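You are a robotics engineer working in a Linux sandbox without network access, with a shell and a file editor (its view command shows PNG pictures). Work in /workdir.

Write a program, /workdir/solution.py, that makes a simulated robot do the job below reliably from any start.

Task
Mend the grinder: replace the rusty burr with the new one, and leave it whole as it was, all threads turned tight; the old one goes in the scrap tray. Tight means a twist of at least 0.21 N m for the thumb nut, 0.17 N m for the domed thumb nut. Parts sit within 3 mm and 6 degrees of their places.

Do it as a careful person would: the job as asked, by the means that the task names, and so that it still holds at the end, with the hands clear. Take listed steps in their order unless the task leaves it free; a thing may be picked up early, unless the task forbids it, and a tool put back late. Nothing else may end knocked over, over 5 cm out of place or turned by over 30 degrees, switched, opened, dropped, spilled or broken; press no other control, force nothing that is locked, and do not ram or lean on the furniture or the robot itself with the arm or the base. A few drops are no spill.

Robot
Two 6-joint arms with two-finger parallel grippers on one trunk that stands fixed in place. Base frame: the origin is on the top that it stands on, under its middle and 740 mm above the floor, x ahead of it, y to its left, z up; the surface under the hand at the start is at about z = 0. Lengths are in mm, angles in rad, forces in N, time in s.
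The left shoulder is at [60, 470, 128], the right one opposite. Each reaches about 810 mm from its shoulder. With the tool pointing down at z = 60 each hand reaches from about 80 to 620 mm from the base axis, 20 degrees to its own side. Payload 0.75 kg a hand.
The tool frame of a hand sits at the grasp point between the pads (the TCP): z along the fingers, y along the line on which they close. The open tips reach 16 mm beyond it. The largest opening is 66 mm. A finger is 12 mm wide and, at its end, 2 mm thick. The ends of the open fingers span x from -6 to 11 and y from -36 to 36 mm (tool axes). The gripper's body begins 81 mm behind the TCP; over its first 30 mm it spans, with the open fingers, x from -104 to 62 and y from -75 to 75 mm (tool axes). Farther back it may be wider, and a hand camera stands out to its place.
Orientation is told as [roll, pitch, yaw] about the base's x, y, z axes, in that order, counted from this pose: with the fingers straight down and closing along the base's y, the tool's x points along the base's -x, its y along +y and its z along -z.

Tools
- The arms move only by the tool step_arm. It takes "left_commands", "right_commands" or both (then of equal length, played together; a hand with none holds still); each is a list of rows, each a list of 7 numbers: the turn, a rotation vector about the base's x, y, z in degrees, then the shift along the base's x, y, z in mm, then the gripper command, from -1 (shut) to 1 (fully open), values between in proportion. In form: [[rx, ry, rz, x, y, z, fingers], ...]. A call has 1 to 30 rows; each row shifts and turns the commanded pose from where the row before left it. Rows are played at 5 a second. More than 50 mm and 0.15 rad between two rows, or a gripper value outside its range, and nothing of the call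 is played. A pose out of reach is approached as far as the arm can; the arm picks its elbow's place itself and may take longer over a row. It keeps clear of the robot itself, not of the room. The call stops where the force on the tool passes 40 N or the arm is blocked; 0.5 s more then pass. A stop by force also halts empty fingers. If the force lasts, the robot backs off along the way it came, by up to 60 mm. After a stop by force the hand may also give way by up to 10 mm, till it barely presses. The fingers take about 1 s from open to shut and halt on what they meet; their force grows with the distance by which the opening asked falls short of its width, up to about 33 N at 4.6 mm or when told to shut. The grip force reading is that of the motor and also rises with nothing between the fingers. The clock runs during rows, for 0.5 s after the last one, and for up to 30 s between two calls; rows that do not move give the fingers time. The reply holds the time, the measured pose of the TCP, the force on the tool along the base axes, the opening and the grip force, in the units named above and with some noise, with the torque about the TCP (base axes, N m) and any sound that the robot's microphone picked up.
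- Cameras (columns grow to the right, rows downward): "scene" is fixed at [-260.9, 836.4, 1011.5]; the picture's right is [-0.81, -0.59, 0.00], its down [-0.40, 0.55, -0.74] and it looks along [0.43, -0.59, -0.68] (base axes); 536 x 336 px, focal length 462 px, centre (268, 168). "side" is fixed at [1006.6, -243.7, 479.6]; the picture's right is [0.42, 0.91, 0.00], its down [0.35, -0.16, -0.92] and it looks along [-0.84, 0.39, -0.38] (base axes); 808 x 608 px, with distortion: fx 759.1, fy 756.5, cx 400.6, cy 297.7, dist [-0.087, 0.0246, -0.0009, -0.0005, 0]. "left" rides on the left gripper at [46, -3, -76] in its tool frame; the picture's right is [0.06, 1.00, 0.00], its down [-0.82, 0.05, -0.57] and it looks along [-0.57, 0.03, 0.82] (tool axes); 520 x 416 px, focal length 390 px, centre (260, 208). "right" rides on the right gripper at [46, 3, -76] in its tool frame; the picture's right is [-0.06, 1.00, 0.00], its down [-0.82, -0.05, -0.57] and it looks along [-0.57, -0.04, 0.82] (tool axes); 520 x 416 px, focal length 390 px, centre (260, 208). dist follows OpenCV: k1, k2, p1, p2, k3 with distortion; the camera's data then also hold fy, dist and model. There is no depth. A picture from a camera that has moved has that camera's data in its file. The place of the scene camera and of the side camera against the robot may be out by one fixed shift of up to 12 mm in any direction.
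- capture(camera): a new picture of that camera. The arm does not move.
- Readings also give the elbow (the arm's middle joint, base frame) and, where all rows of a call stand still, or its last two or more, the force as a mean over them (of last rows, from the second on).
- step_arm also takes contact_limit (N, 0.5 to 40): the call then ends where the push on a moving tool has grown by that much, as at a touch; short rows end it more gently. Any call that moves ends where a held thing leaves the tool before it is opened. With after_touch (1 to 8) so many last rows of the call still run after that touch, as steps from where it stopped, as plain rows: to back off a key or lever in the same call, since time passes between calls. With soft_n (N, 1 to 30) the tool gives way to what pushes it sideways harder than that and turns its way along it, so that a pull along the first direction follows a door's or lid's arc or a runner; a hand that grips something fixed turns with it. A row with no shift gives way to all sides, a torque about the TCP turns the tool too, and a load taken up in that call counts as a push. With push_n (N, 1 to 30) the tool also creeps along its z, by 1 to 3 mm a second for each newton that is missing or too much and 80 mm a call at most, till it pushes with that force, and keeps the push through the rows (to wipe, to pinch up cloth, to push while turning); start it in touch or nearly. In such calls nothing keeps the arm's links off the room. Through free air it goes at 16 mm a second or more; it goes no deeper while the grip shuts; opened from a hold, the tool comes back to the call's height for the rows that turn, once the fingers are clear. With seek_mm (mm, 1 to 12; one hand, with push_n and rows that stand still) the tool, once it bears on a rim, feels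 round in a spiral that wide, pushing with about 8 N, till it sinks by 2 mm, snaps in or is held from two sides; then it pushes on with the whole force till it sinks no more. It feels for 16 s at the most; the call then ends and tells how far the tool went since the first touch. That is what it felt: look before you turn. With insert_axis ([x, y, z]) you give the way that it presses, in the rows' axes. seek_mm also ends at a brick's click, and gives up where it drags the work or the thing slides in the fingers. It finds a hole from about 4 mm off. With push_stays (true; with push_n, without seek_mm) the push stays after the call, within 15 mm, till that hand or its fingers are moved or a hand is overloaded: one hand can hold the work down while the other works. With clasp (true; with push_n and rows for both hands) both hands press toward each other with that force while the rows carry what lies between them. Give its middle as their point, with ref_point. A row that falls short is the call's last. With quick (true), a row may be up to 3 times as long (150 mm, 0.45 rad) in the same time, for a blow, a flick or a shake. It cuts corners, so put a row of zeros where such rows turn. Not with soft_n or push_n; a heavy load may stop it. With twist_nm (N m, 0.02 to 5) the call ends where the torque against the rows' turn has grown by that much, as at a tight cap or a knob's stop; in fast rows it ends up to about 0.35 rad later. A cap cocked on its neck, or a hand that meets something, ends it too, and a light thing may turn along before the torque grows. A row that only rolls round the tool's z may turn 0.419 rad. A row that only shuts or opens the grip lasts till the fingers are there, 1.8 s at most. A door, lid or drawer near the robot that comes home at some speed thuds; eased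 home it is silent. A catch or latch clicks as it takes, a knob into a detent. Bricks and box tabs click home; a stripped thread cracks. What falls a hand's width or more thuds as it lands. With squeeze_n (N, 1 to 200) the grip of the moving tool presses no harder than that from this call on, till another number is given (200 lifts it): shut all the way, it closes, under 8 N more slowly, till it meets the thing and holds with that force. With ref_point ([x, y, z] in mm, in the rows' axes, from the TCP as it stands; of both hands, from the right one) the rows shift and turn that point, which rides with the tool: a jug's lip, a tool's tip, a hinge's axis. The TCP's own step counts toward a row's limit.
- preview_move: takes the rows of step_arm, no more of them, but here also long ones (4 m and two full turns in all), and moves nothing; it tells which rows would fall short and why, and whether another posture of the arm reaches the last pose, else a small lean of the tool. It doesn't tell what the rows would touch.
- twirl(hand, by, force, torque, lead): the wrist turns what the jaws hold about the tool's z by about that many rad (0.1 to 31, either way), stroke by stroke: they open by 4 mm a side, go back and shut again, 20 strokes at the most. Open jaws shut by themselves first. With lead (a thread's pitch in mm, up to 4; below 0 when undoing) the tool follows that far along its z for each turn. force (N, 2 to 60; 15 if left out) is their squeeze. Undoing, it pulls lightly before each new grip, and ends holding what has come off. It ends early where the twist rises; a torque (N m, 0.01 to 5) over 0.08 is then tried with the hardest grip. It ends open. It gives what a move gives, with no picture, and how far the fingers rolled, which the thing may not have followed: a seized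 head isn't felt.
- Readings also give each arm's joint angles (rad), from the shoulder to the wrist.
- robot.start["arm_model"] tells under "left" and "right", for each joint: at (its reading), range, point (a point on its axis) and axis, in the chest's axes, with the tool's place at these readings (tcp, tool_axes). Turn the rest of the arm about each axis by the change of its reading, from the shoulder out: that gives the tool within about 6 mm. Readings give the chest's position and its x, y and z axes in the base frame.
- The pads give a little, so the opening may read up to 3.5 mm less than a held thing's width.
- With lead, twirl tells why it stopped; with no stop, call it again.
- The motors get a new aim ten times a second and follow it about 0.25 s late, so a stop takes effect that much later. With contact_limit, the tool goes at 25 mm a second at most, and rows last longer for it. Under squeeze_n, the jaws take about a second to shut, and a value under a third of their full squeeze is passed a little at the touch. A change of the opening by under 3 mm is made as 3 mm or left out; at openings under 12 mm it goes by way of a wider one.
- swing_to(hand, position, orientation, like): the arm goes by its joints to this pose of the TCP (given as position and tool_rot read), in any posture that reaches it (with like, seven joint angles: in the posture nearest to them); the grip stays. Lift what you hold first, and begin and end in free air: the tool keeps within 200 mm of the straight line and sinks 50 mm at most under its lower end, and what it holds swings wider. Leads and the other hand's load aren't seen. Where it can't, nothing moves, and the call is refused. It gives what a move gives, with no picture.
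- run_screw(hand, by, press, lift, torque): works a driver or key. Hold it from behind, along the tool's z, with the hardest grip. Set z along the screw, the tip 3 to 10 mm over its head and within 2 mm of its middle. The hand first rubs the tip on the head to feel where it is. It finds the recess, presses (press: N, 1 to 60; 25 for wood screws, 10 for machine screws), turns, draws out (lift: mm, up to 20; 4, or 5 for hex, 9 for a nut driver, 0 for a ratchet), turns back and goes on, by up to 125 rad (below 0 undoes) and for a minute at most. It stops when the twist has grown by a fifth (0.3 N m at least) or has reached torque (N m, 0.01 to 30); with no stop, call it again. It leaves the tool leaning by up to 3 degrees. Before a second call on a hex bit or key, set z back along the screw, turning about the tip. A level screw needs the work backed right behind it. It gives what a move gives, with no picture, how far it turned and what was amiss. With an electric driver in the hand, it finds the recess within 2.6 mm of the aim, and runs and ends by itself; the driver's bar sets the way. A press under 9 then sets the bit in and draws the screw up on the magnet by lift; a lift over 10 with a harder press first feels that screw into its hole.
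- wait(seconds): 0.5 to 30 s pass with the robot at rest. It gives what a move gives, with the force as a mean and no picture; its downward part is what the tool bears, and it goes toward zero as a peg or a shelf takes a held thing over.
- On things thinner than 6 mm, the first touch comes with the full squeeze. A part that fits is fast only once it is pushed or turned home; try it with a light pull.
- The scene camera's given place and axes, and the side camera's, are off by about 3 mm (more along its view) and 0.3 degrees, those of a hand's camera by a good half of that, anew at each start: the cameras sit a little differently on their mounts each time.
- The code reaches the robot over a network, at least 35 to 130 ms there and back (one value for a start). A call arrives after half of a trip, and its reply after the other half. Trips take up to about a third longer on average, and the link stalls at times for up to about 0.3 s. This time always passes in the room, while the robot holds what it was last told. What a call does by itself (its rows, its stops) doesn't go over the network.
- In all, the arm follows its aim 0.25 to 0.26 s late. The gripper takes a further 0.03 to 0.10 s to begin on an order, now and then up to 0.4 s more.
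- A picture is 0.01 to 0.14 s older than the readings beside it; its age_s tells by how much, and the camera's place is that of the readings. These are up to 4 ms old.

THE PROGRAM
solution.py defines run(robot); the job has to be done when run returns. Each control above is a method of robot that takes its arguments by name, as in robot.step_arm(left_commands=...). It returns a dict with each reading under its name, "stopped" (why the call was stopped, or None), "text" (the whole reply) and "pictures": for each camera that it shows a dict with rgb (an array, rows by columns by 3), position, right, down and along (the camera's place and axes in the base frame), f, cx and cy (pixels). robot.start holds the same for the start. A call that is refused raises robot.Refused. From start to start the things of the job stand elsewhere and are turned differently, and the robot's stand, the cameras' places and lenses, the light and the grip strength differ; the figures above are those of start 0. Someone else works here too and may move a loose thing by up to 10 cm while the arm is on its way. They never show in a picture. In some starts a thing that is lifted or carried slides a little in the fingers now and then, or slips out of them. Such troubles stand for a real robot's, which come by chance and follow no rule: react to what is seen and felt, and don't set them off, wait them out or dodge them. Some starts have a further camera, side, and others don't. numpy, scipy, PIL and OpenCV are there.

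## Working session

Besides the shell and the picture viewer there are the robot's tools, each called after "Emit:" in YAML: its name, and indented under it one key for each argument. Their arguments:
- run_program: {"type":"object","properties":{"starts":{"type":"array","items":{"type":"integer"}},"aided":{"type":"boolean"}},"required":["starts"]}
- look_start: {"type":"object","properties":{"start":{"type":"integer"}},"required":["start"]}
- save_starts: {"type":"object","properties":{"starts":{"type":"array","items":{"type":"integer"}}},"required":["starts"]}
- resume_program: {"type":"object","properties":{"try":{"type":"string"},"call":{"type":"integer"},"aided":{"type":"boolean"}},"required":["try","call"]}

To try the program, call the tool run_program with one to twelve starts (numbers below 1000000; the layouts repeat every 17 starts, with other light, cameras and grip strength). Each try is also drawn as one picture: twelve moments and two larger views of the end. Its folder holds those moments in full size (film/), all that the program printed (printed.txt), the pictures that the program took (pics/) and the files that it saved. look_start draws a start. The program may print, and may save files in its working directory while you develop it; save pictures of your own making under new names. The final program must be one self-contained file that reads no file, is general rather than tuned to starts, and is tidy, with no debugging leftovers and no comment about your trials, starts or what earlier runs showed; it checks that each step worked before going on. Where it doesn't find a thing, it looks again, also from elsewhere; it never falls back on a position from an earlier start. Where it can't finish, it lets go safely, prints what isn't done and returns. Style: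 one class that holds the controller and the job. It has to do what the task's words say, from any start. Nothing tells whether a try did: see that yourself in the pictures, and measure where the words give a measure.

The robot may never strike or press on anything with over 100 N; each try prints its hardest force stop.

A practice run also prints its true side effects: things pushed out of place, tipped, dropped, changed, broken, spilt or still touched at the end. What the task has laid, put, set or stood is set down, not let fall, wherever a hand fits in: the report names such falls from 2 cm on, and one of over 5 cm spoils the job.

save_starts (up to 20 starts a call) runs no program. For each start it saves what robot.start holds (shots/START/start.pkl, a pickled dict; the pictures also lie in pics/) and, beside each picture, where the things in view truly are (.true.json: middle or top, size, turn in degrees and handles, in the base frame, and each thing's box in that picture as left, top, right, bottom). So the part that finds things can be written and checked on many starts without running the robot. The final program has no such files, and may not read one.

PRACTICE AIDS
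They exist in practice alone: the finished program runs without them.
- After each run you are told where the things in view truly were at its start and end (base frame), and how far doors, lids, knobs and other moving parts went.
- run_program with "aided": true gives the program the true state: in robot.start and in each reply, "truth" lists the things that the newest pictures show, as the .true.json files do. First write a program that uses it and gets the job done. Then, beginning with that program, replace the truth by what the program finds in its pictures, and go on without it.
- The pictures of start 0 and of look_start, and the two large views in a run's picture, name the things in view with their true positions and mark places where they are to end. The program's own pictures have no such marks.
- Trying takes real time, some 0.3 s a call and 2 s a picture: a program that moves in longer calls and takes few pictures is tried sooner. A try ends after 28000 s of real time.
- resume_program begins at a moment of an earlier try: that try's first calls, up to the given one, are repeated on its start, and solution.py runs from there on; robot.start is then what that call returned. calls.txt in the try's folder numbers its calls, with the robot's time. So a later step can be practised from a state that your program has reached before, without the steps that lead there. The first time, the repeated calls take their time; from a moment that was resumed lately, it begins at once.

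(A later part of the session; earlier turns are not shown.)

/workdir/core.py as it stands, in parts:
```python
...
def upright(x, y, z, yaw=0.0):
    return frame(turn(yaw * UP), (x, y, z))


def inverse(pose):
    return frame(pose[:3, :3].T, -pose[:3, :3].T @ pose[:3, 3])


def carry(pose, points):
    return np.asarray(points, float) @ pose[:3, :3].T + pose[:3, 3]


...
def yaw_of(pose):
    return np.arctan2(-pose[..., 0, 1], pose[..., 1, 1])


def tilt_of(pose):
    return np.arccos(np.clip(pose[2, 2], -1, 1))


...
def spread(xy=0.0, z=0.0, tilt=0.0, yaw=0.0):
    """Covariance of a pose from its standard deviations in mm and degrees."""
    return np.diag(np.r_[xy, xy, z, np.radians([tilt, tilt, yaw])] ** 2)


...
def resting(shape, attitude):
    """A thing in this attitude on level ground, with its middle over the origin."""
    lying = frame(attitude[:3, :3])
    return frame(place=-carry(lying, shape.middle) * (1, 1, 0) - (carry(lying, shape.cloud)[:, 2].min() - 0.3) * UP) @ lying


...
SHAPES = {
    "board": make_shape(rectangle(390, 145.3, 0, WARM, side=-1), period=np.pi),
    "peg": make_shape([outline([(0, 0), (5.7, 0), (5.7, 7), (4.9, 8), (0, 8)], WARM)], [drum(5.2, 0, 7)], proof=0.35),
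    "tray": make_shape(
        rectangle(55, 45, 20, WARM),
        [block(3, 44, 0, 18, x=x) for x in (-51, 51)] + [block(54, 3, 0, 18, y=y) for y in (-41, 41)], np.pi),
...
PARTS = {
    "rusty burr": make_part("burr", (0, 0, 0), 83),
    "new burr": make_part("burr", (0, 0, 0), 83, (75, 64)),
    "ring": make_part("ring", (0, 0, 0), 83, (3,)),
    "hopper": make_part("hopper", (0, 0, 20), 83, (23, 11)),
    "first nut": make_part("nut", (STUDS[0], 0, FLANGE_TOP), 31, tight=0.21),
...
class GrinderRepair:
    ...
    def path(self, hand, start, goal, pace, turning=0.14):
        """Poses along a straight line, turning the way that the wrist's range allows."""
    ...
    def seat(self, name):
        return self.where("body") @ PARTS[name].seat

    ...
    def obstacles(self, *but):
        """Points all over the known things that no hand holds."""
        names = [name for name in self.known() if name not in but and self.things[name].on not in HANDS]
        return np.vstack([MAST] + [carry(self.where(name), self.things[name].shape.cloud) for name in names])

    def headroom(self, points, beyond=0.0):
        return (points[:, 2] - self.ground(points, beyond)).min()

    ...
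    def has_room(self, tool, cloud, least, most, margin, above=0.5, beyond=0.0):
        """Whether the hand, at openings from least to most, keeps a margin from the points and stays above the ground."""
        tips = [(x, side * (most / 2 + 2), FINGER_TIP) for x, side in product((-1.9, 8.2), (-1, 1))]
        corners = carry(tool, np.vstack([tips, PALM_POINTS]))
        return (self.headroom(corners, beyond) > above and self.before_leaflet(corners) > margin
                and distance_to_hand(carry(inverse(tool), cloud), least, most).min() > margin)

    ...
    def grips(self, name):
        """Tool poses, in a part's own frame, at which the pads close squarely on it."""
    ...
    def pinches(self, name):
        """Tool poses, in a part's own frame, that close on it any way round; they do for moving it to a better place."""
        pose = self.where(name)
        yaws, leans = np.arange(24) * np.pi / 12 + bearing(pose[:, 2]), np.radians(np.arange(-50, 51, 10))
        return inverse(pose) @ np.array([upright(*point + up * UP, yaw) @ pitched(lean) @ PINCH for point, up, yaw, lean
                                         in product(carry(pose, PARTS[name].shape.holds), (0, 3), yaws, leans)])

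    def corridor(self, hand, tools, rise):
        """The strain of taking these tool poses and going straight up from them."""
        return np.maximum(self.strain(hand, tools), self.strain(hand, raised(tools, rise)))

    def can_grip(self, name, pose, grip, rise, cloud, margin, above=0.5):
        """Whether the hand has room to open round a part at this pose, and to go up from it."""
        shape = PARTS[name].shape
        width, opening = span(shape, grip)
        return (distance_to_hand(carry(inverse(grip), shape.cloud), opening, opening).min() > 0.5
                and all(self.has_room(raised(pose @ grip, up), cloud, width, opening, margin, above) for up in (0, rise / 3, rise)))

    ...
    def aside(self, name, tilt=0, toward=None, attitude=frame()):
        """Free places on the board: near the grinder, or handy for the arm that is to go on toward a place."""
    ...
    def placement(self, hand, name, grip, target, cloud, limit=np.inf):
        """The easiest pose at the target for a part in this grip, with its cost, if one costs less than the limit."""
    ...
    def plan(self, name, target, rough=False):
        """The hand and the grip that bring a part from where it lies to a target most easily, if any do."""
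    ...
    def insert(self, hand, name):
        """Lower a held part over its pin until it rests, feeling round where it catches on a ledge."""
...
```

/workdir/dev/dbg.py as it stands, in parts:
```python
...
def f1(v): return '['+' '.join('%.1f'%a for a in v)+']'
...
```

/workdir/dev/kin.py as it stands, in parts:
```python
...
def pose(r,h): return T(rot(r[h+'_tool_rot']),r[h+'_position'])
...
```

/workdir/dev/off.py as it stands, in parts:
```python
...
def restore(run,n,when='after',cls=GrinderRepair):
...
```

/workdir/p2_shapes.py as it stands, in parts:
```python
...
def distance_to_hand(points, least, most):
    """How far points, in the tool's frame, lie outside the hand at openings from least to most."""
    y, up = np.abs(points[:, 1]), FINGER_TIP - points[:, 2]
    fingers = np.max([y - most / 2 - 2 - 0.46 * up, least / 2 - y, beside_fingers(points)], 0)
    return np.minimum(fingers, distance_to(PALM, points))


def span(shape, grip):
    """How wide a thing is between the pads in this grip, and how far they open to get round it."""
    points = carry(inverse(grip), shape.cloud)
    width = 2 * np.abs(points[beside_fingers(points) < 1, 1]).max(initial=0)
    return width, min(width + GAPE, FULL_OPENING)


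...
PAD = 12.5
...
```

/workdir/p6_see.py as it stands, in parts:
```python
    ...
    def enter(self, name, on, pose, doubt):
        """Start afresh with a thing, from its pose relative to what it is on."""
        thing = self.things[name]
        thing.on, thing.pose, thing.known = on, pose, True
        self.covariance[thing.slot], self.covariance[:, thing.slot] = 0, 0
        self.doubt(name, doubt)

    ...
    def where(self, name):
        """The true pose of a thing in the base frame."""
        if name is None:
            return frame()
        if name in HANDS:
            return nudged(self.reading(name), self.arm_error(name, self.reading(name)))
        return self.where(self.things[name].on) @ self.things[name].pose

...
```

```bash
cd /workdir && cat > /tmp/t9.py <<'E'
import sys; sys.path.insert(0,'/workdir/dev')
from off import *
for n in (75,85,95):
    j,v=restore('019_start26',n); j.keep_off=[carry(j.where('peg'),SHAPES['peg'].cloud)] if j.things['peg'].known else []; j.handled=set(PARTS)
    name='crank'; pose=j.where(name); cloud=j.obstacles(name); print(n,pose[:3,3],'y axis',pose[:3,1],'z',pose[:3,2],'knob',carry(pose,(0,-70,25)),'headroom',j.headroom(carry(pose,SHAPES['crank'].cloud)))
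    for rough in (0,1):
        G=j.pinches(name) if rough else j.grips(name); rows=[]
        for g in G:
            t=pose@g; c=j.corridor('left',t[None],20)[0]
            if c<np.inf:
                ok=j.can_grip(name,pose,g,20,cloud,-1.5 if rough else .5)
                rows.append((round(np.degrees(yaw_of(t))),round(180-np.degrees(tilt_of(t))),round(np.degrees(np.pi-tilt_of(g))),ok,ok and j.placement('left',name,g,j.aside(name,np.radians(110),j.seat(name)[:3,3]),cloud) is not None) if not rough or ok and len(rows)<0 else (0,0,0,ok,0))
        print(rough,len(G),len(rows),sum(r[3] for r in rows),[r for r in rows if r[2] and r[2]<150] if not rough else '')
E
python /tmp/t9.py
```

```text
75 [442.71 131.67  25.81] y axis [ 0.54 -0.79 -0.31] z [-0.15  0.27 -0.95] knob [401.41 193.44  23.69] headroom -0.6843024313084349
0 144 11 10 [(-56, 17, 145, True, False), (-56, 22, 140, True, False), (-56, 27, 135, True, False), (-56, 32, 130, True, False)]
1 1056 802 375 
85 [436.86 166.65  26.85] y axis [ 0.86 -0.42 -0.3 ] z [-0.26  0.16 -0.95] knob [370.53 200.08  24.12] headroom 0.37691922856771853
0 144 12 8 [(-27, 18, 145, True, False), (-27, 23, 140, True, False), (-27, 27, 135, True, False), (-27, 32, 130, True, False)]
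1 1056 844 371 
95 [436.45 166.78  27.84] y axis [ 0.86 -0.42 -0.3 ] z [-0.25  0.16 -0.95] knob [370.19 200.3   24.67] headroom 1.1696712439716848
0 144 11 7 [(-27, 18, 145, True, False), (-27, 23, 140, True, False), (-27, 28, 135, True, False)]
1 1056 840 369 
```

```bash
cd /workdir && cat > /tmp/t10.py <<'E'
import sys; sys.path.insert(0,'/workdir/dev')
from off import *
j,v=restore('019_start26',85); j.keep_off=[]; j.handled=set(PARTS); name='crank'; sh=SHAPES[name]; cloud=j.obstacles(name)
pose0=j.where(name); G=j.pinches(name); tg={t:j.aside(name,np.radians(t),j.seat(name)[:3,3]) for t in (95,110,125)}
out=[]
for g in G:
    t=pose0@g; p=carry(g,(3,0,PAD))
    if abs(g[1,1])<.6: continue
    w,o=span(sh,g); own=distance_to_hand(carry(inverse(g),sh.cloud),o,o).min(); room=j.has_room(t,cloud,w,o,-1.5)
    if own>.5:
        st=j.corridor('left',t[None],20)[0]
        ok=[k for k,T in tg.items() if j.placement('left',name,g,T,cloud)] if room else []
        out.append('%s close%s lean%.0f gt%.0f w%.0f o%.0f room%d strain%.0f %s'%(f1(p),f1(g[:3,1]),180-np.degrees(tilt_of(t)),180-np.degrees(tilt_of(g)),w,o,room,st,ok))
print(len(out)); print('\n'.join(o for o in out if 'lean5' in o or 'lean4' in o or 'lean3' in o)[:5000])
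E
python /tmp/t10.py; sed -n '/^def span/,/^def resting/p;/^def distance_to_hand/,/^$/p' p2_shapes.py
```

```text
259
[0.0 0.0 6.0] close[-0.8 0.6 -0.2] lean50 gt141 w31 o41 room0 straininf []
[0.0 -0.0 6.0] close[-0.8 0.6 -0.2] lean40 gt150 w31 o41 room0 strain11 []
[0.0 0.0 6.0] close[-0.8 0.6 -0.2] lean30 gt159 w31 o41 room0 strain8 []
[0.0 0.0 6.0] close[-0.6 0.8 -0.3] lean50 gt137 w31 o41 room0 strain11 []
[0.0 -0.0 6.0] close[-0.6 0.8 -0.3] lean40 gt146 w31 o41 room0 strain9 []
[0.0 0.0 6.0] close[-0.6 0.8 -0.3] lean30 gt154 w31 o41 room0 strain7 []
[0.0 -0.0 6.0] close[-0.3 0.9 -0.3] lean50 gt132 w51 o61 room0 strain10 []
[0.0 0.0 6.0] close[-0.3 0.9 -0.3] lean40 gt141 w51 o61 room0 strain8 []
[-0.0 0.0 6.0] close[-0.3 0.9 -0.3] lean30 gt150 w61 o66 room1 strain7 []
[0.0 -0.0 6.0] close[0.2 0.9 -0.3] lean50 gt132 w159 o66 room0 strain9 []
[0.0 0.0 6.0] close[0.4 0.9 -0.3] lean30 gt154 w51 o61 room1 strain6 []
[-0.0 -0.0 6.0] close[0.4 0.9 -0.3] lean40 gt146 w41 o52 room1 strain8 []
[-0.0 0.0 6.0] close[0.4 0.9 -0.3] lean50 gt137 w41 o52 room0 straininf []
[-0.0 -0.0 6.0] close[0.6 0.7 -0.2] lean30 gt159 w31 o41 room1 strain6 []
[-0.0 0.0 6.0] close[0.6 0.7 -0.2] lean40 gt150 w31 o41 room1 straininf []
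[0.0 0.0 6.0] close[0.6 0.7 -0.2] lean50 gt141 w31 o41 room0 straininf []
[0.0 0.0 6.0] close[0.8 -0.6 0.2] lean30 gt136 w59 o66 room1 strain6 []
[0.0 0.0 6.0] close[0.8 -0.6 0.2] lean30 gt159 w31 o41 room0 strain6 []
[-0.0 0.0 6.0] close[0.8 -0.6 0.2] lean40 gt150 w31 o41 room0 strain9 []
[-0.0 0.0 6.0] close[0.8 -0.6 0.2] lean50 gt141 w31 o41 room0 straininf []
[0.0 -0.0 6.0] close[0.6 -0.8 0.3] lean30 gt154 w31 o41 room0 strain5 []
[0.0 -0.0 6.0] close[0.6 -0.8 0.3] lean40 gt146 w31 o41 room0 strain7 []
[0.0 0.0 6.0] close[0.6 -0.8 0.3] lean50 gt137 w31 o41 room0 strain10 []
[0.0 0.0 6.0] close[0.3 -0.9 0.3] lean30 gt150 w51 o61 room0 strain6 []
[0.0 0.0 6.0] close[0.3 -0.9 0.3] lean40 gt141 w51 o61 room0 strain7 []
[0.0 0.0 6.0] close[0.3 -0.9 0.3] lean50 gt132 w41 o52 room0 strain9 []
[0.0 -0.0 6.0] close[-0.4 -0.9 0.3] lean50 gt137 w41 o52 room1 straininf []
[0.0 0.0 6.0] close[-0.4 -0.9 0.3] lean40 gt146 w51 o61 room1 strain10 []
[0.0 0.0 6.0] close[-0.4 -0.9 0.3] lean30 gt154 w51 o61 room1 strain8 []
[0.0 0.0 6.0] close[-0.6 -0.7 0.2] lean50 gt141 w31 o41 room0 straininf []
[0.0 -0.0 6.0] close[-0.6 -0.7 0.2] lean40 gt150 w31 o41 room1 straininf []
[0.0 0.0 6.0] close[-0.6 -0.7 0.2] lean30 gt159 w31 o41 room1 strain9 []
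[0.1 -0.9 3.1] close[-0.8 0.6 -0.2] lean50 gt141 w31 o41 room0 straininf []
[0.1 -0.9 3.1] close[-0.8 0.6 -0.2] lean40 gt150 w31 o41 room0 strain11 []
[0.1 -0.9 3.1] close[-0.8 0.6 -0.2] lean30 gt159 w31 o41 room0 strain8 []
[0.1 -0.9 3.1] close[-0.6 0.8 -0.3] lean50 gt137 w31 o41 room0 strain11 []
[0.1 -0.9 3.1] close[-0.6 0.8 -0.3] lean40 gt146 w31 o41 room0 strain9 []
[0.1 -0.9 3.1] close[-0.6 0.8 -0.3] lean30 gt154 w31 o41 room0 strain7 []
[0.1 -0.9 3.1] close[-0.3 0.9 -0.3] lean50 gt132 w51 o61 room0 strain10 []
[0.1 -0.9 3.1] close[-0.3 0.9 -0.3] lean40 gt141 w51 o61 room0 strain8 []
[0.1 -0.9 3.1] close[-0.3 0.9 -0.3] lean30 gt150 w61 o66 room1 strain7 []
[0.1 -0.9 3.1] close[0.4 0.9 -0.3] lean30 gt154 w51 o61 room1 strain6 []
[0.1 -0.9 3.1] close[0.4 0.9 -0.3] lean40 gt146 w51 o61 room1 strain8 []
[0.1 -0.9 3.1] close[0.4 0.9 -0.3] lean50 gt137 w51 o61 room0 straininf []
[0.1 -0.9 3.1] close[0.6 0.7 -0.2] lean30 gt159 w31 o41 room1 strain6 []
[0.1 -0.9 3.1] close[0.6 0.7 -0.2] lean40 gt150 w31 o41 room1 straininf []
[0.1 -0.9 3.1] close[0.6 0.7 -0.2] lean50 gt141 w31 o41 room0 straininf []
[0.1 -0.9 3.1] close[0.8 -0.6 0.2] lean30 gt136 w52 o62 room1 strain6 []
[0.1 -0.9 3.1] close[0.8 -0.6 0.2] lean30 gt159 w31 o41 room0 strain6 []
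[0.1 -0.9 3.1] close[0.8 -0.6 0.2] lean40 gt150 w31 o41 room0 strain9 []
[0.1 -0.9 3.1] close[0.8 -0.6 0.2] lean50 gt141 w31 o41 room0 straininf []
[0.1 -0.9 3.1] close[0.6 -0.8 0.3] lean30 gt154 w31 o41 room0 strain5 []
[0.1 -0.9 3.1] close[0.6 -0.8 0.3] lean40 gt146 w31 o41 room0 strain7 []
[0.1 -0.9 3.1] close[0.6 -0.8 0.3] lean50 gt137 w31 o41 room0 strain10 []
[0.1 -0.9 3.1] close[0.3 -0.9 0.3] lean30 gt150 w51 o61 room0 strain6 []
[0.1 -0.9 3.1] close[0.3 -0.9 0.3] lean40 gt141 w51 o61 room0 strain7 []
[0.1 -0.9 3.1] close[0.3 -0.9 0.3] lean50 gt132 w51 o61 room0 strain9 []
[0.1 -0.9 3.1] close[-0.4 -0.9 0.3] lean50 gt137 w51 o61 room1 straininf []
[0.1 -0.9 3.1] close[-0.4 -0.9 0.3] lean40 gt146 w51 o61 room1 strain10 []
[0.1 -0.9 3.1] close[-0.4 -0.9 0.3] lean30 gt154 w51 o61 room1 strain8 []
[0.1 -0.9 3.1] close[-0.6 -0.7 0.2] lean50 gt141 w31 o41 room1 straininf []
[0.1 -0.9 3.1] close[-0.6 -0.7 0.2] lean40 gt150 w31 o41 room1 straininf []
[0.1 -0.9 3.1] close[-0.6 -0.7 0.2] lean30 gt159 w31 o41 room1 strain9 []
[0.0 -70.0 25.0] close[-0.8 0.6 -0.2] lean40 gt150 w59 o66 room1 strain9 []
[0.0 -70.0 25.0] close[-0.8 0.6 -0.2] lean30 gt159 w52 o63 room1 strain8 []
[0.0 -70.0 25.0] close[-0.8 0.6 -0.2] lean30 gt136 w22 o32 room1 strain7 []
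[0.0 -70.0 25.0] close[-0.8 0.6 -0.2] lean40 gt126 w22 o32 room0 strain8 []
[-0.0 -70.0 25.0] close[-0.8 0.6 -0.2] 
def distance_to_hand(points, least, most):
    """How far points, in the tool's frame, lie outside the hand at openings from least to most."""
    y, up = np.abs(points[:, 1]), FINGER_TIP - points[:, 2]
    fingers = np.max([y - most / 2 - 2 - 0.46 * up, least / 2 - y, beside_fingers(points)], 0)
    return np.minimum(fingers, distance_to(PALM, points))

def span(shape, grip):
    """How wide a thing is between the pads in this grip, and how far they open to get round it."""
    points = carry(inverse(grip), shape.cloud)
    width = 2 * np.abs(points[beside_fingers(points) < 1, 1]).max(initial=0)
    return width, min(width + GAPE, FULL_OPENING)


def resting(shape, attitude):
```

```bash
cd /workdir && cat > /tmp/t10.py <<'E'
import sys; sys.path.insert(0,'/workdir/dev')
from off import *
j,v=restore('019_start26',85); j.keep_off=[]; j.handled=set(PARTS); name='crank'; sh=SHAPES[name]; cloud=j.obstacles(name)
for yaw in range(0,360,30):
    j.enter(name,None,upright(330,250,12,np.radians(yaw))@resting(sh,sh.rests[3]),spread(1)); s=''
    for t in (95,110,125):
        p=j.plan(name,j.aside(name,np.radians(t),j.seat(name)[:3,3]),True)
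        if p: g=p[1]; s+=' | %d %s%s close%s lean%.0f gt%.0f w%.0f'%(t,p[0][0],f1(carry(g,(3,0,PAD))),f1(g[:3,1]),180-np.degrees(tilt_of(j.where(name)@g)),180-np.degrees(tilt_of(g)),span(sh,g)[0])
    print(yaw,s)
E
python /tmp/t10.py
```

```text
0  | 95 l[-0.0 -70.0 25.0] close[-0.3 -0.9 0.3] lean40 gt133 w136 | 110 l[-0.0 -70.0 25.0] close[-0.3 -0.9 0.3] lean40 gt133 w136 | 125 l[-0.0 -70.0 25.0] close[-0.3 -0.9 0.3] lean40 gt133 w136
30  | 95 l[0.0 -70.0 25.0] close[-0.3 -0.9 0.3] lean40 gt133 w136 | 110 l[0.0 -70.0 25.0] close[-0.3 -0.9 0.3] lean40 gt133 w136 | 125 l[0.0 -70.0 25.0] close[-0.3 -0.9 0.3] lean40 gt133 w136
60  | 95 l[-0.0 -70.0 25.0] close[-0.3 0.9 -0.3] lean40 gt133 w136 | 110 l[-0.0 -70.0 25.0] close[-0.3 0.9 -0.3] lean40 gt133 w136 | 125 l[-0.0 -70.0 25.0] close[-0.3 0.9 -0.3] lean40 gt133 w136
90  | 95 l[-0.0 -0.0 6.0] close[0.3 0.9 -0.3] lean40 gt141 w62 | 110 l[0.0 -70.0 25.0] close[-0.3 -0.9 0.3] lean40 gt133 w136 | 125 l[0.0 -70.0 25.0] close[-0.3 -0.9 0.3] lean40 gt133 w136
120  | 95 l[-0.0 -0.0 6.0] close[0.3 0.9 -0.3] lean40 gt141 w62
150  | 95 l[0.0 -70.0 25.0] close[-0.3 0.9 -0.3] lean40 gt133 w136 | 110 l[0.0 -70.0 25.0] close[-0.3 0.9 -0.3] lean40 gt133 w136 | 125 l[0.0 -70.0 25.0] close[-0.3 0.9 -0.3] lean40 gt133 w136
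180  | 95 l[-0.0 -70.0 25.0] close[-0.3 0.9 -0.3] lean40 gt133 w136 | 110 l[-0.0 -70.0 25.0] close[-0.3 0.9 -0.3] lean40 gt133 w136 | 125 l[-0.0 -70.0 25.0] close[-0.3 0.9 -0.3] lean40 gt133 w136
210  | 95 l[-0.0 -0.0 6.0] close[-0.3 0.9 -0.3] lean40 gt141 w72 | 110 l[0.0 -70.0 25.0] close[-0.3 0.9 -0.3] lean40 gt133 w136 | 125 l[0.0 -70.0 25.0] close[-0.3 0.9 -0.3] lean40 gt133 w136
240  | 95 l[-0.0 -70.0 25.0] close[-0.3 0.9 -0.3] lean40 gt133 w136 | 110 l[-0.0 -70.0 25.0] close[-0.3 0.9 -0.3] lean40 gt133 w136 | 125 l[-0.0 -70.0 25.0] close[-0.3 0.9 -0.3] lean40 gt133 w136
270  | 95 l[0.0 -70.0 25.0] close[-0.3 -0.9 0.3] lean40 gt133 w136 | 110 l[0.0 -70.0 25.0] close[-0.3 -0.9 0.3] lean40 gt133 w136 | 125 l[0.0 -70.0 25.0] close[-0.3 -0.9 0.3] lean40 gt133 w136
300  | 95 l[0.0 -70.0 25.0] close[-0.3 -0.9 0.3] lean40 gt133 w136 | 110 l[0.0 -70.0 25.0] close[-0.3 -0.9 0.3] lean40 gt133 w136 | 125 l[0.0 -70.0 25.0] close[-0.3 -0.9 0.3] lean40 gt133 w136
330  | 95 l[0.0 0.0 6.0] close[-0.3 -0.9 0.3] lean40 gt141 w72 | 110 l[-0.0 -70.0 25.0] close[-0.3 -0.9 0.3] lean40 gt133 w136 | 125 l[-0.0 -70.0 25.0] close[-0.3 -0.9 0.3] lean40 gt133 w136
```

```bash
cd /workdir; ls; wc -l p*.py core.py; cat build.sh; ls runs | tail -5; ls old
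```

```text
__pycache__
build.sh
core.py
dev
e.sh
l.sh
m.sh
mont.py
old
p1_geom.py
p2_shapes.py
p3_models.py
p4_pics.py
p5_arm.py
p6_see.py
p7_find.py
p8_plan.py
p9_job.py
pics
runs
shots
solution.py
start0
v
   107 p1_geom.py
   169 p2_shapes.py
    86 p3_models.py
    95 p4_pics.py
   273 p5_arm.py
   253 p6_see.py
   253 p7_find.py
   192 p8_plan.py
   482 p9_job.py
  1910 core.py
  3820 total
#!/bin/bash
cd /workdir; cat p[0-9]_*.py > core.py
020_start3
021_start23
021_start26
021_start28
021_start4
core.py
dbg.py
off.py
p1_geom.py
p2_shapes.py
p3_models.py
p4_pics.py
p5_arm.py
p6_see.py
solution.py
v2
v3
v4
v5
v6
v7
v8
```

```bash
cd /workdir; cat p7_find.py
```

```text
    # ------------------------------------------------------------------------ finding things

    def inside_board(self, places):
        """How far these places lie within the board's edge."""
        if not self.things["board"].known:
            return np.zeros(np.shape(places)[:-1])
        return (BOARD_HALF - np.abs(carry(inverse(self.where("board")), places)[..., :2])).min(-1)

    def ground(self, places, beyond=0.0):
        return np.where(self.inside_board(places) > -3, BOARD_TOP, beyond)

    def seat(self, name):
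        return self.where("body") @ PARTS[name].seat

    def above_seat(self, name):
        return self.where(name)[2, 3] - self.seat(name)[2, 3]

    def pin_height(self, name):
        return PARTS[name].pin_top - PARTS[name].seat[2, 3]

    def fits_pin(self, name, pose):
        """Whether a part at this pose is on the shaft or on its stud, at whatever height."""
        miss = gap(self.seat(name), pose)
        return np.hypot(*miss[:2]) < 0.22 * PARTS[name].shape.width and tilt_of(pose) < 0.35 and -4 < miss[2] < self.pin_height(name) + 2

    def on_pin(self, name):
        return self.fits_pin(name, self.where(name))

    def in_tray(self, name):
        return self.things["tray"].known and (np.abs(carry(inverse(self.where("tray")), self.middle(name))) < (45, 35, 27)).all()

    def view_of(self, spot, distance, side=0.0, hand=None):
        """Look at a spot from about this far, turned so much to one side; with the nearer hand if none is given."""
        hand, cloud = hand or self.nearer_hand(spot), self.obstacles()
        for more, turned in product((0, 40, 80, 130), (side, side / 2, 0, 0.8, -0.8, 2.3, -2.3)):
            back = frame(TOOL_DOWN, (46 - 0.36 * (distance + more), 0, 0.93 * (distance + more) - 76))
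            pose = self.within_reach(hand, upright(*spot, self.azimuth(hand, spot) + turned) @ back, spot)
            if self.strain(hand, pose) < np.inf and self.can_pass(hand, pose, cloud):
                self.travel(hand, pose, None if self.held(hand) else FULL_OPENING)
                return self.look(hand)
        return None

    def hiding_places(self, name):
        """Spots on the board and the table, and for a dropped part on the grinder, close enough to miss nothing."""
        spots = np.array(list(product(np.arange(140, 501, 60), np.arange(-420, 541, 60), [LID_TOP])))
        if name != "body":
            spots[:, 2] = self.ground(spots)
        if name in self.handled:
            tops = [*product((-60, 0, 60), (-30, 30), [0]), *product((0, *STUDS), [0], [FLANGE_TOP]), (0, 0, HOPPER_TOP)]
            spots = np.vstack([carry(self.where("body"), tops), spots])
        return spots

    def footholds(self, name, eye, middle):
        """Where a thing could stand that is seen in the direction of a place, at whatever distance."""
        ground = LID_TOP if name == "body" else self.ground(middle)
        if name not in self.handled:
            return [np.append(middle[:2], ground)]
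        levels, half = [ground, *LID_TOP + np.array([0, FLANGE_TOP, HOPPER_TOP])], self.things[name].shape.middle[2]
        spots = [eye + (level + half - eye[2]) / (middle - eye)[2] * (middle - eye) - half * UP for level in levels]
        return spots[:1] + [spot for spot in spots[1:] if (np.abs(carry(inverse(self.where("body")), spot)[:2]) < (100, 70)).all()]

    def pin_poses(self, name):
        """How a part can come to rest on its pin."""
        part = PARTS[name]
        heights = (0, THREAD_LENGTH) if part.tight else (0, *part.ledges)
        return [self.seat(name) @ upright(0, 0, height, yaw)
                for height, yaw in product(heights, np.arange(0, part.shape.period or 0.01, np.radians(5)))]

    def guesses(self, name, spots, fine=False):
        """Poses to try: each way that a thing can lie, at each of the spots."""
        shape, poses, step = self.things[name].shape, [], np.radians(5 if fine else 10)
        if name == "body":
            half = np.pi if self.things["crank"].on == "body" else np.pi / 2
            return [upright(*spot, yaw_of(self.where(name)) + angle) for spot in spots for angle in np.arange(-half, half, step)]
        rests = shape.rests if name in self.handled else shape.rests[:1]
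        if fine and name in PARTS and not shape.period:
            rests = tipped(0, 15, 30, 50, 70, 90, 110, 125, 145, 165, 180)
        for rest in rests:
            lying = resting(shape, rest)
            if shape.period:
                yaws = np.arange(0, shape.period, step)
            else:
                yaws = [0] if abs(rest[2, 2]) > 0.99 else np.arange(0, 2 * np.pi, np.radians(22.5 if fine else 36))
            poses += [upright(*spot, yaw) @ lying for spot in spots for yaw in yaws]
        return poses

    def gaps(self, name, points):
        """How far these points of a thing lie outside each other thing that is known."""
        others = set(self.known()) - set(self.family(name))
        return [distance_to(self.things[other].shape.solids, carry(inverse(self.where(other)), points)) for other in others]

    def can_lie(self, name, pose):
        """Whether there is room for a thing at this pose, and something under it."""
        shape = self.things[name].shape
        points, middle = carry(pose, shape.cloud), carry(pose, shape.middle)
        gaps = self.gaps(name, points)
        if any((others < -1.5).mean() > 0.2 for others in gaps):
            return False
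        if name in PARTS and self.headroom(points) > 25:
            return any(others.min() < 6 for others in gaps)
        return middle[0] > 100 and self.before_leaflet(points) > -15 and (name not in PARTS or self.headroom(points) > -14)

    def plausibility(self, name, pose):
        """Less than one where a thing sinks into the ground, or wouldn't stay unless it leans on something."""
        shape = self.things[name].shape
        if name not in self.handled or self.fits_pin(name, pose):
            return 1.2
        askew = min(abs(tilt_of(pose) - tilt_of(rest)) for rest in shape.rests)
        sunk = min(self.headroom(carry(pose, shape.cloud)), 0)
        return (0.7 + 0.3 * np.exp(-(askew / 0.15) ** 2)) * np.exp(-(sunk / 10) ** 2)

    def mask_known(self, view):
        """Leave out of further matches in a picture the edges that known things account for."""
        if not view.masked and self.known():
            for u, v in self.edges_in(view, self.known(), 2).pixels:
                cv2.circle(view.unexplained, (round(u), round(v)), 2, 0, -1)
            view.maps, view.masked = {}, True

    def likely_poses(self, view, name, spots, fine=False):
        """Where a thing could be near these spots; best first."""
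        self.mask_known(view)
        found = self.match(view, name, self.guesses(name, spots, fine), 44)
        found = self.match(view, name, [guess.pose for guess in found[:60]], 6)
        found = [guess for guess in found if guess.score > LIKELY and self.can_lie(name, guess.pose)]
        return sorted(found, key=lambda guess: -guess.score * self.plausibility(name, guess.pose))

    def search(self, name, around, within=np.inf, rounds=3):
        """Look for a thing, nearest to a place first; returns whether it is found.

        Each further round looks from another side and is content with less.
        """
        shape = self.things[name].shape
        pinned = name in self.handled and self.on_pin(name)
        lay_there = pinned or name in self.handled and self.headroom(carry(self.where(name), shape.cloud)) < 8
        self.forget(name)
        for side, promise, stricter in ((0, 0.27, 0.11), (1.1, LIKELY, 0.05), (-1.1, LIKELY, -0.03))[:rounds]:
            proof = shape.proof + stricter * (name in self.handled)
            if lay_there and self.examine(name, around, proof - pinned * (0.1 if PARTS[name].tight else 0.3)):
                return True
            spots, refuted = self.hiding_places(name), []
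            spots = spots[np.argsort(apart(spots, around))][np.sort(apart(spots, around)) < within]
            while len(spots):
                view, covered, found = self.view_of(spots[0], 320, side), np.zeros(len(spots), bool), []
                if view:
                    eye = self.where(view.hand + " camera")[:3, 3]
                    covered = self.in_sight(view, spots + 12 * UP, 30) & (np.linalg.norm(spots - eye, axis=1) < 450)
                    found = self.likely_poses(view, name, spots[covered])
                covered[0] = True
                spots, most = spots[~covered], len(refuted) + 3
                for middle in [carry(guess.pose, shape.middle) for guess in found if guess.score > promise]:
                    if len(refuted) < most and all(apart(middle, at) > 30 for at in refuted):
                        if self.examine(name, middle, proof):
                            return True
                        refuted.append(middle)
        return False

    def weigh(self, name, pose, views):
        """Fit a guess to earlier pictures; its score is how many more of its edge points they bear out than not."""
        reply, before, covariance = self.reply, self.poses(), self.covariance
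        self.covariance = covariance.copy()
        self.enter(name, None, pose, spread(3, 3, 6, 8))
        for view in views + views[:-1]:
            self.reply, view.hits[name] = view.reply, ()
            self.enter(view.hand, None, view.poses[view.hand], spread(0.8, 0.8, 0.1, 0.2))
            self.enter(view.hand + " joints", None, view.poses[view.hand + " joints"], spread())
            self.fit(view, [name], widest=6)
        pose, (share, count) = self.where(name), support(views, [name])
        self.reply, self.covariance = reply, covariance
        self.correct(before, np.zeros(len(covariance)))
        self.forget(name)
        return Record(pose=pose, share=share, score=(share - 0.45) * count * self.plausibility(name, pose))

    def likeliest_pose(self, name, middle, distance):
        """How a thing seems to lie near a place, and the last picture taken for that.

        One picture leaves the distance and the tilt of a dropped part open, so its guesses are weighed in three.
        """
        shape, views, found = self.things[name].shape, [], []
        for side in (0, 1.1, -1.1):
            view = self.view_of(middle, distance, side)
            if not view:
                break
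            view.reply, view.poses = self.reply, self.poses()
            views.append(view)
            spots = self.footholds(name, self.where(view.hand + " camera")[:3, 3], middle)
            fresh = [guess for spot in spots for guess in distinct(self.likely_poses(view, name, [spot], fine=True), shape, 8)]
            if name not in self.handled:
                return (fresh[0].pose if fresh else None), view
            if apart(middle, self.seat(name)[:3, 3]) < 30 + shape.size:
                fresh += distinct(self.match(view, name, self.pin_poses(name), 4), shape, 3)
            weighed = [self.weigh(name, guess.pose, views) for guess in found + fresh]
            weighed = [guess for guess in weighed if guess.score > 0 and self.can_lie(name, guess.pose)]
            found = distinct(sorted(weighed, key=score, reverse=True), shape, 8)
            if not found:
                break
            middle = carry(found[0].pose, shape.middle)
        return (found[0].pose, views[-1]) if found and found[0].score > 12 else (None, None)

    def examine(self, name, middle, proof):
        """Look at a place closely from three sides; if that share of a thing's edges shows, it is known from then on."""
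        distance = 160 + self.things[name].shape.size
        pose, view = self.likeliest_pose(name, middle, distance)
        if pose is None:
            return False
        doubt = spread(4, 5, 9, 6) if name in PARTS else spread(4, 0, 0, 4)
        self.enter(name, None, pose, doubt / 4 if name in self.handled else doubt)
        for member in self.family(name):
            self.things[member].known = True
        self.fit(view, self.family(name), widest=6)
        views = [view]
        for side in (0,) if name in self.handled else (0.9, -0.9):
            if support(views, self.family(name))[0] > proof - 0.15:
                views += filter(None, [self.view_of(self.middle(name), distance, side)])
        if support(views, self.family(name))[0] < proof or not self.can_lie(name, self.where(name)):
            self.forget(name)
            return False
        if name in PARTS:
            self.bed_down(name)
        return True

    def bed_down(self, name):
        """A part that seems to be on its pin, or to stand free on something level, is taken to."""
        pose, shape = self.where(name), PARTS[name].shape
        floor = self.ground(pose[:3, 3]) + TRAY_FLOOR * self.in_tray(name)
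        level = min(floor, LID_TOP, LID_TOP + FLANGE_TOP, key=lambda level: abs(level - pose[2, 3]))
        standing = upright(*pose[:2, 3], level, yaw_of(pose))
        if self.on_pin(name):
            self.hand_over(name, "body", spread(1, 1.5, 3, 2))
        elif tilt_of(pose) < 0.2 and abs(pose[2, 3] - level) < 5 and all(
                gaps.min() > 1.5 for gaps in self.gaps(name, carry(standing, shape.cloud[shape.cloud[:, 2] > 2]))):
            self.enter(name, None, standing, spread(1.5, 0.3, 0.7, 2))

    def locate(self, name, around=None):
        """See to it that the place of a thing is known."""
        if not self.things[name].known and not self.search(name, self.middle(name) if around is None else around):
            raise Setback(f"can't find the {name}")

    def find_board(self):
        """Find the board by the rim at one of its ends."""
        poses = [upright(x, y, BOARD_TOP, yaw) for x, y, yaw in
                 product((280, 330, 380), range(-150, 201, 50), np.radians(np.arange(-96, -83, 1.5)))]
        for y, side in product((400, -340), (0.7, -0.3)):
            view = self.view_of(np.array([330.0, y, BOARD_TOP]), 380, side * np.sign(y))
            found = self.match(view, "board", [guess.pose for guess in self.match(view, "board", poses, 36)[:20]], 8)
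            if found:
                self.enter("board", None, found[0].pose, spread(6, 0, 0, 1.5))
                self.fit(view, ["board"])
                slot = self.things["board"].slot
                if support([view], ["board"])[0] > 0.6 and self.covariance[slot, slot].diagonal()[:2].max() < 5.5 ** 2:
                    return
                self.forget("board")
        raise Setback("can't find the board")
```

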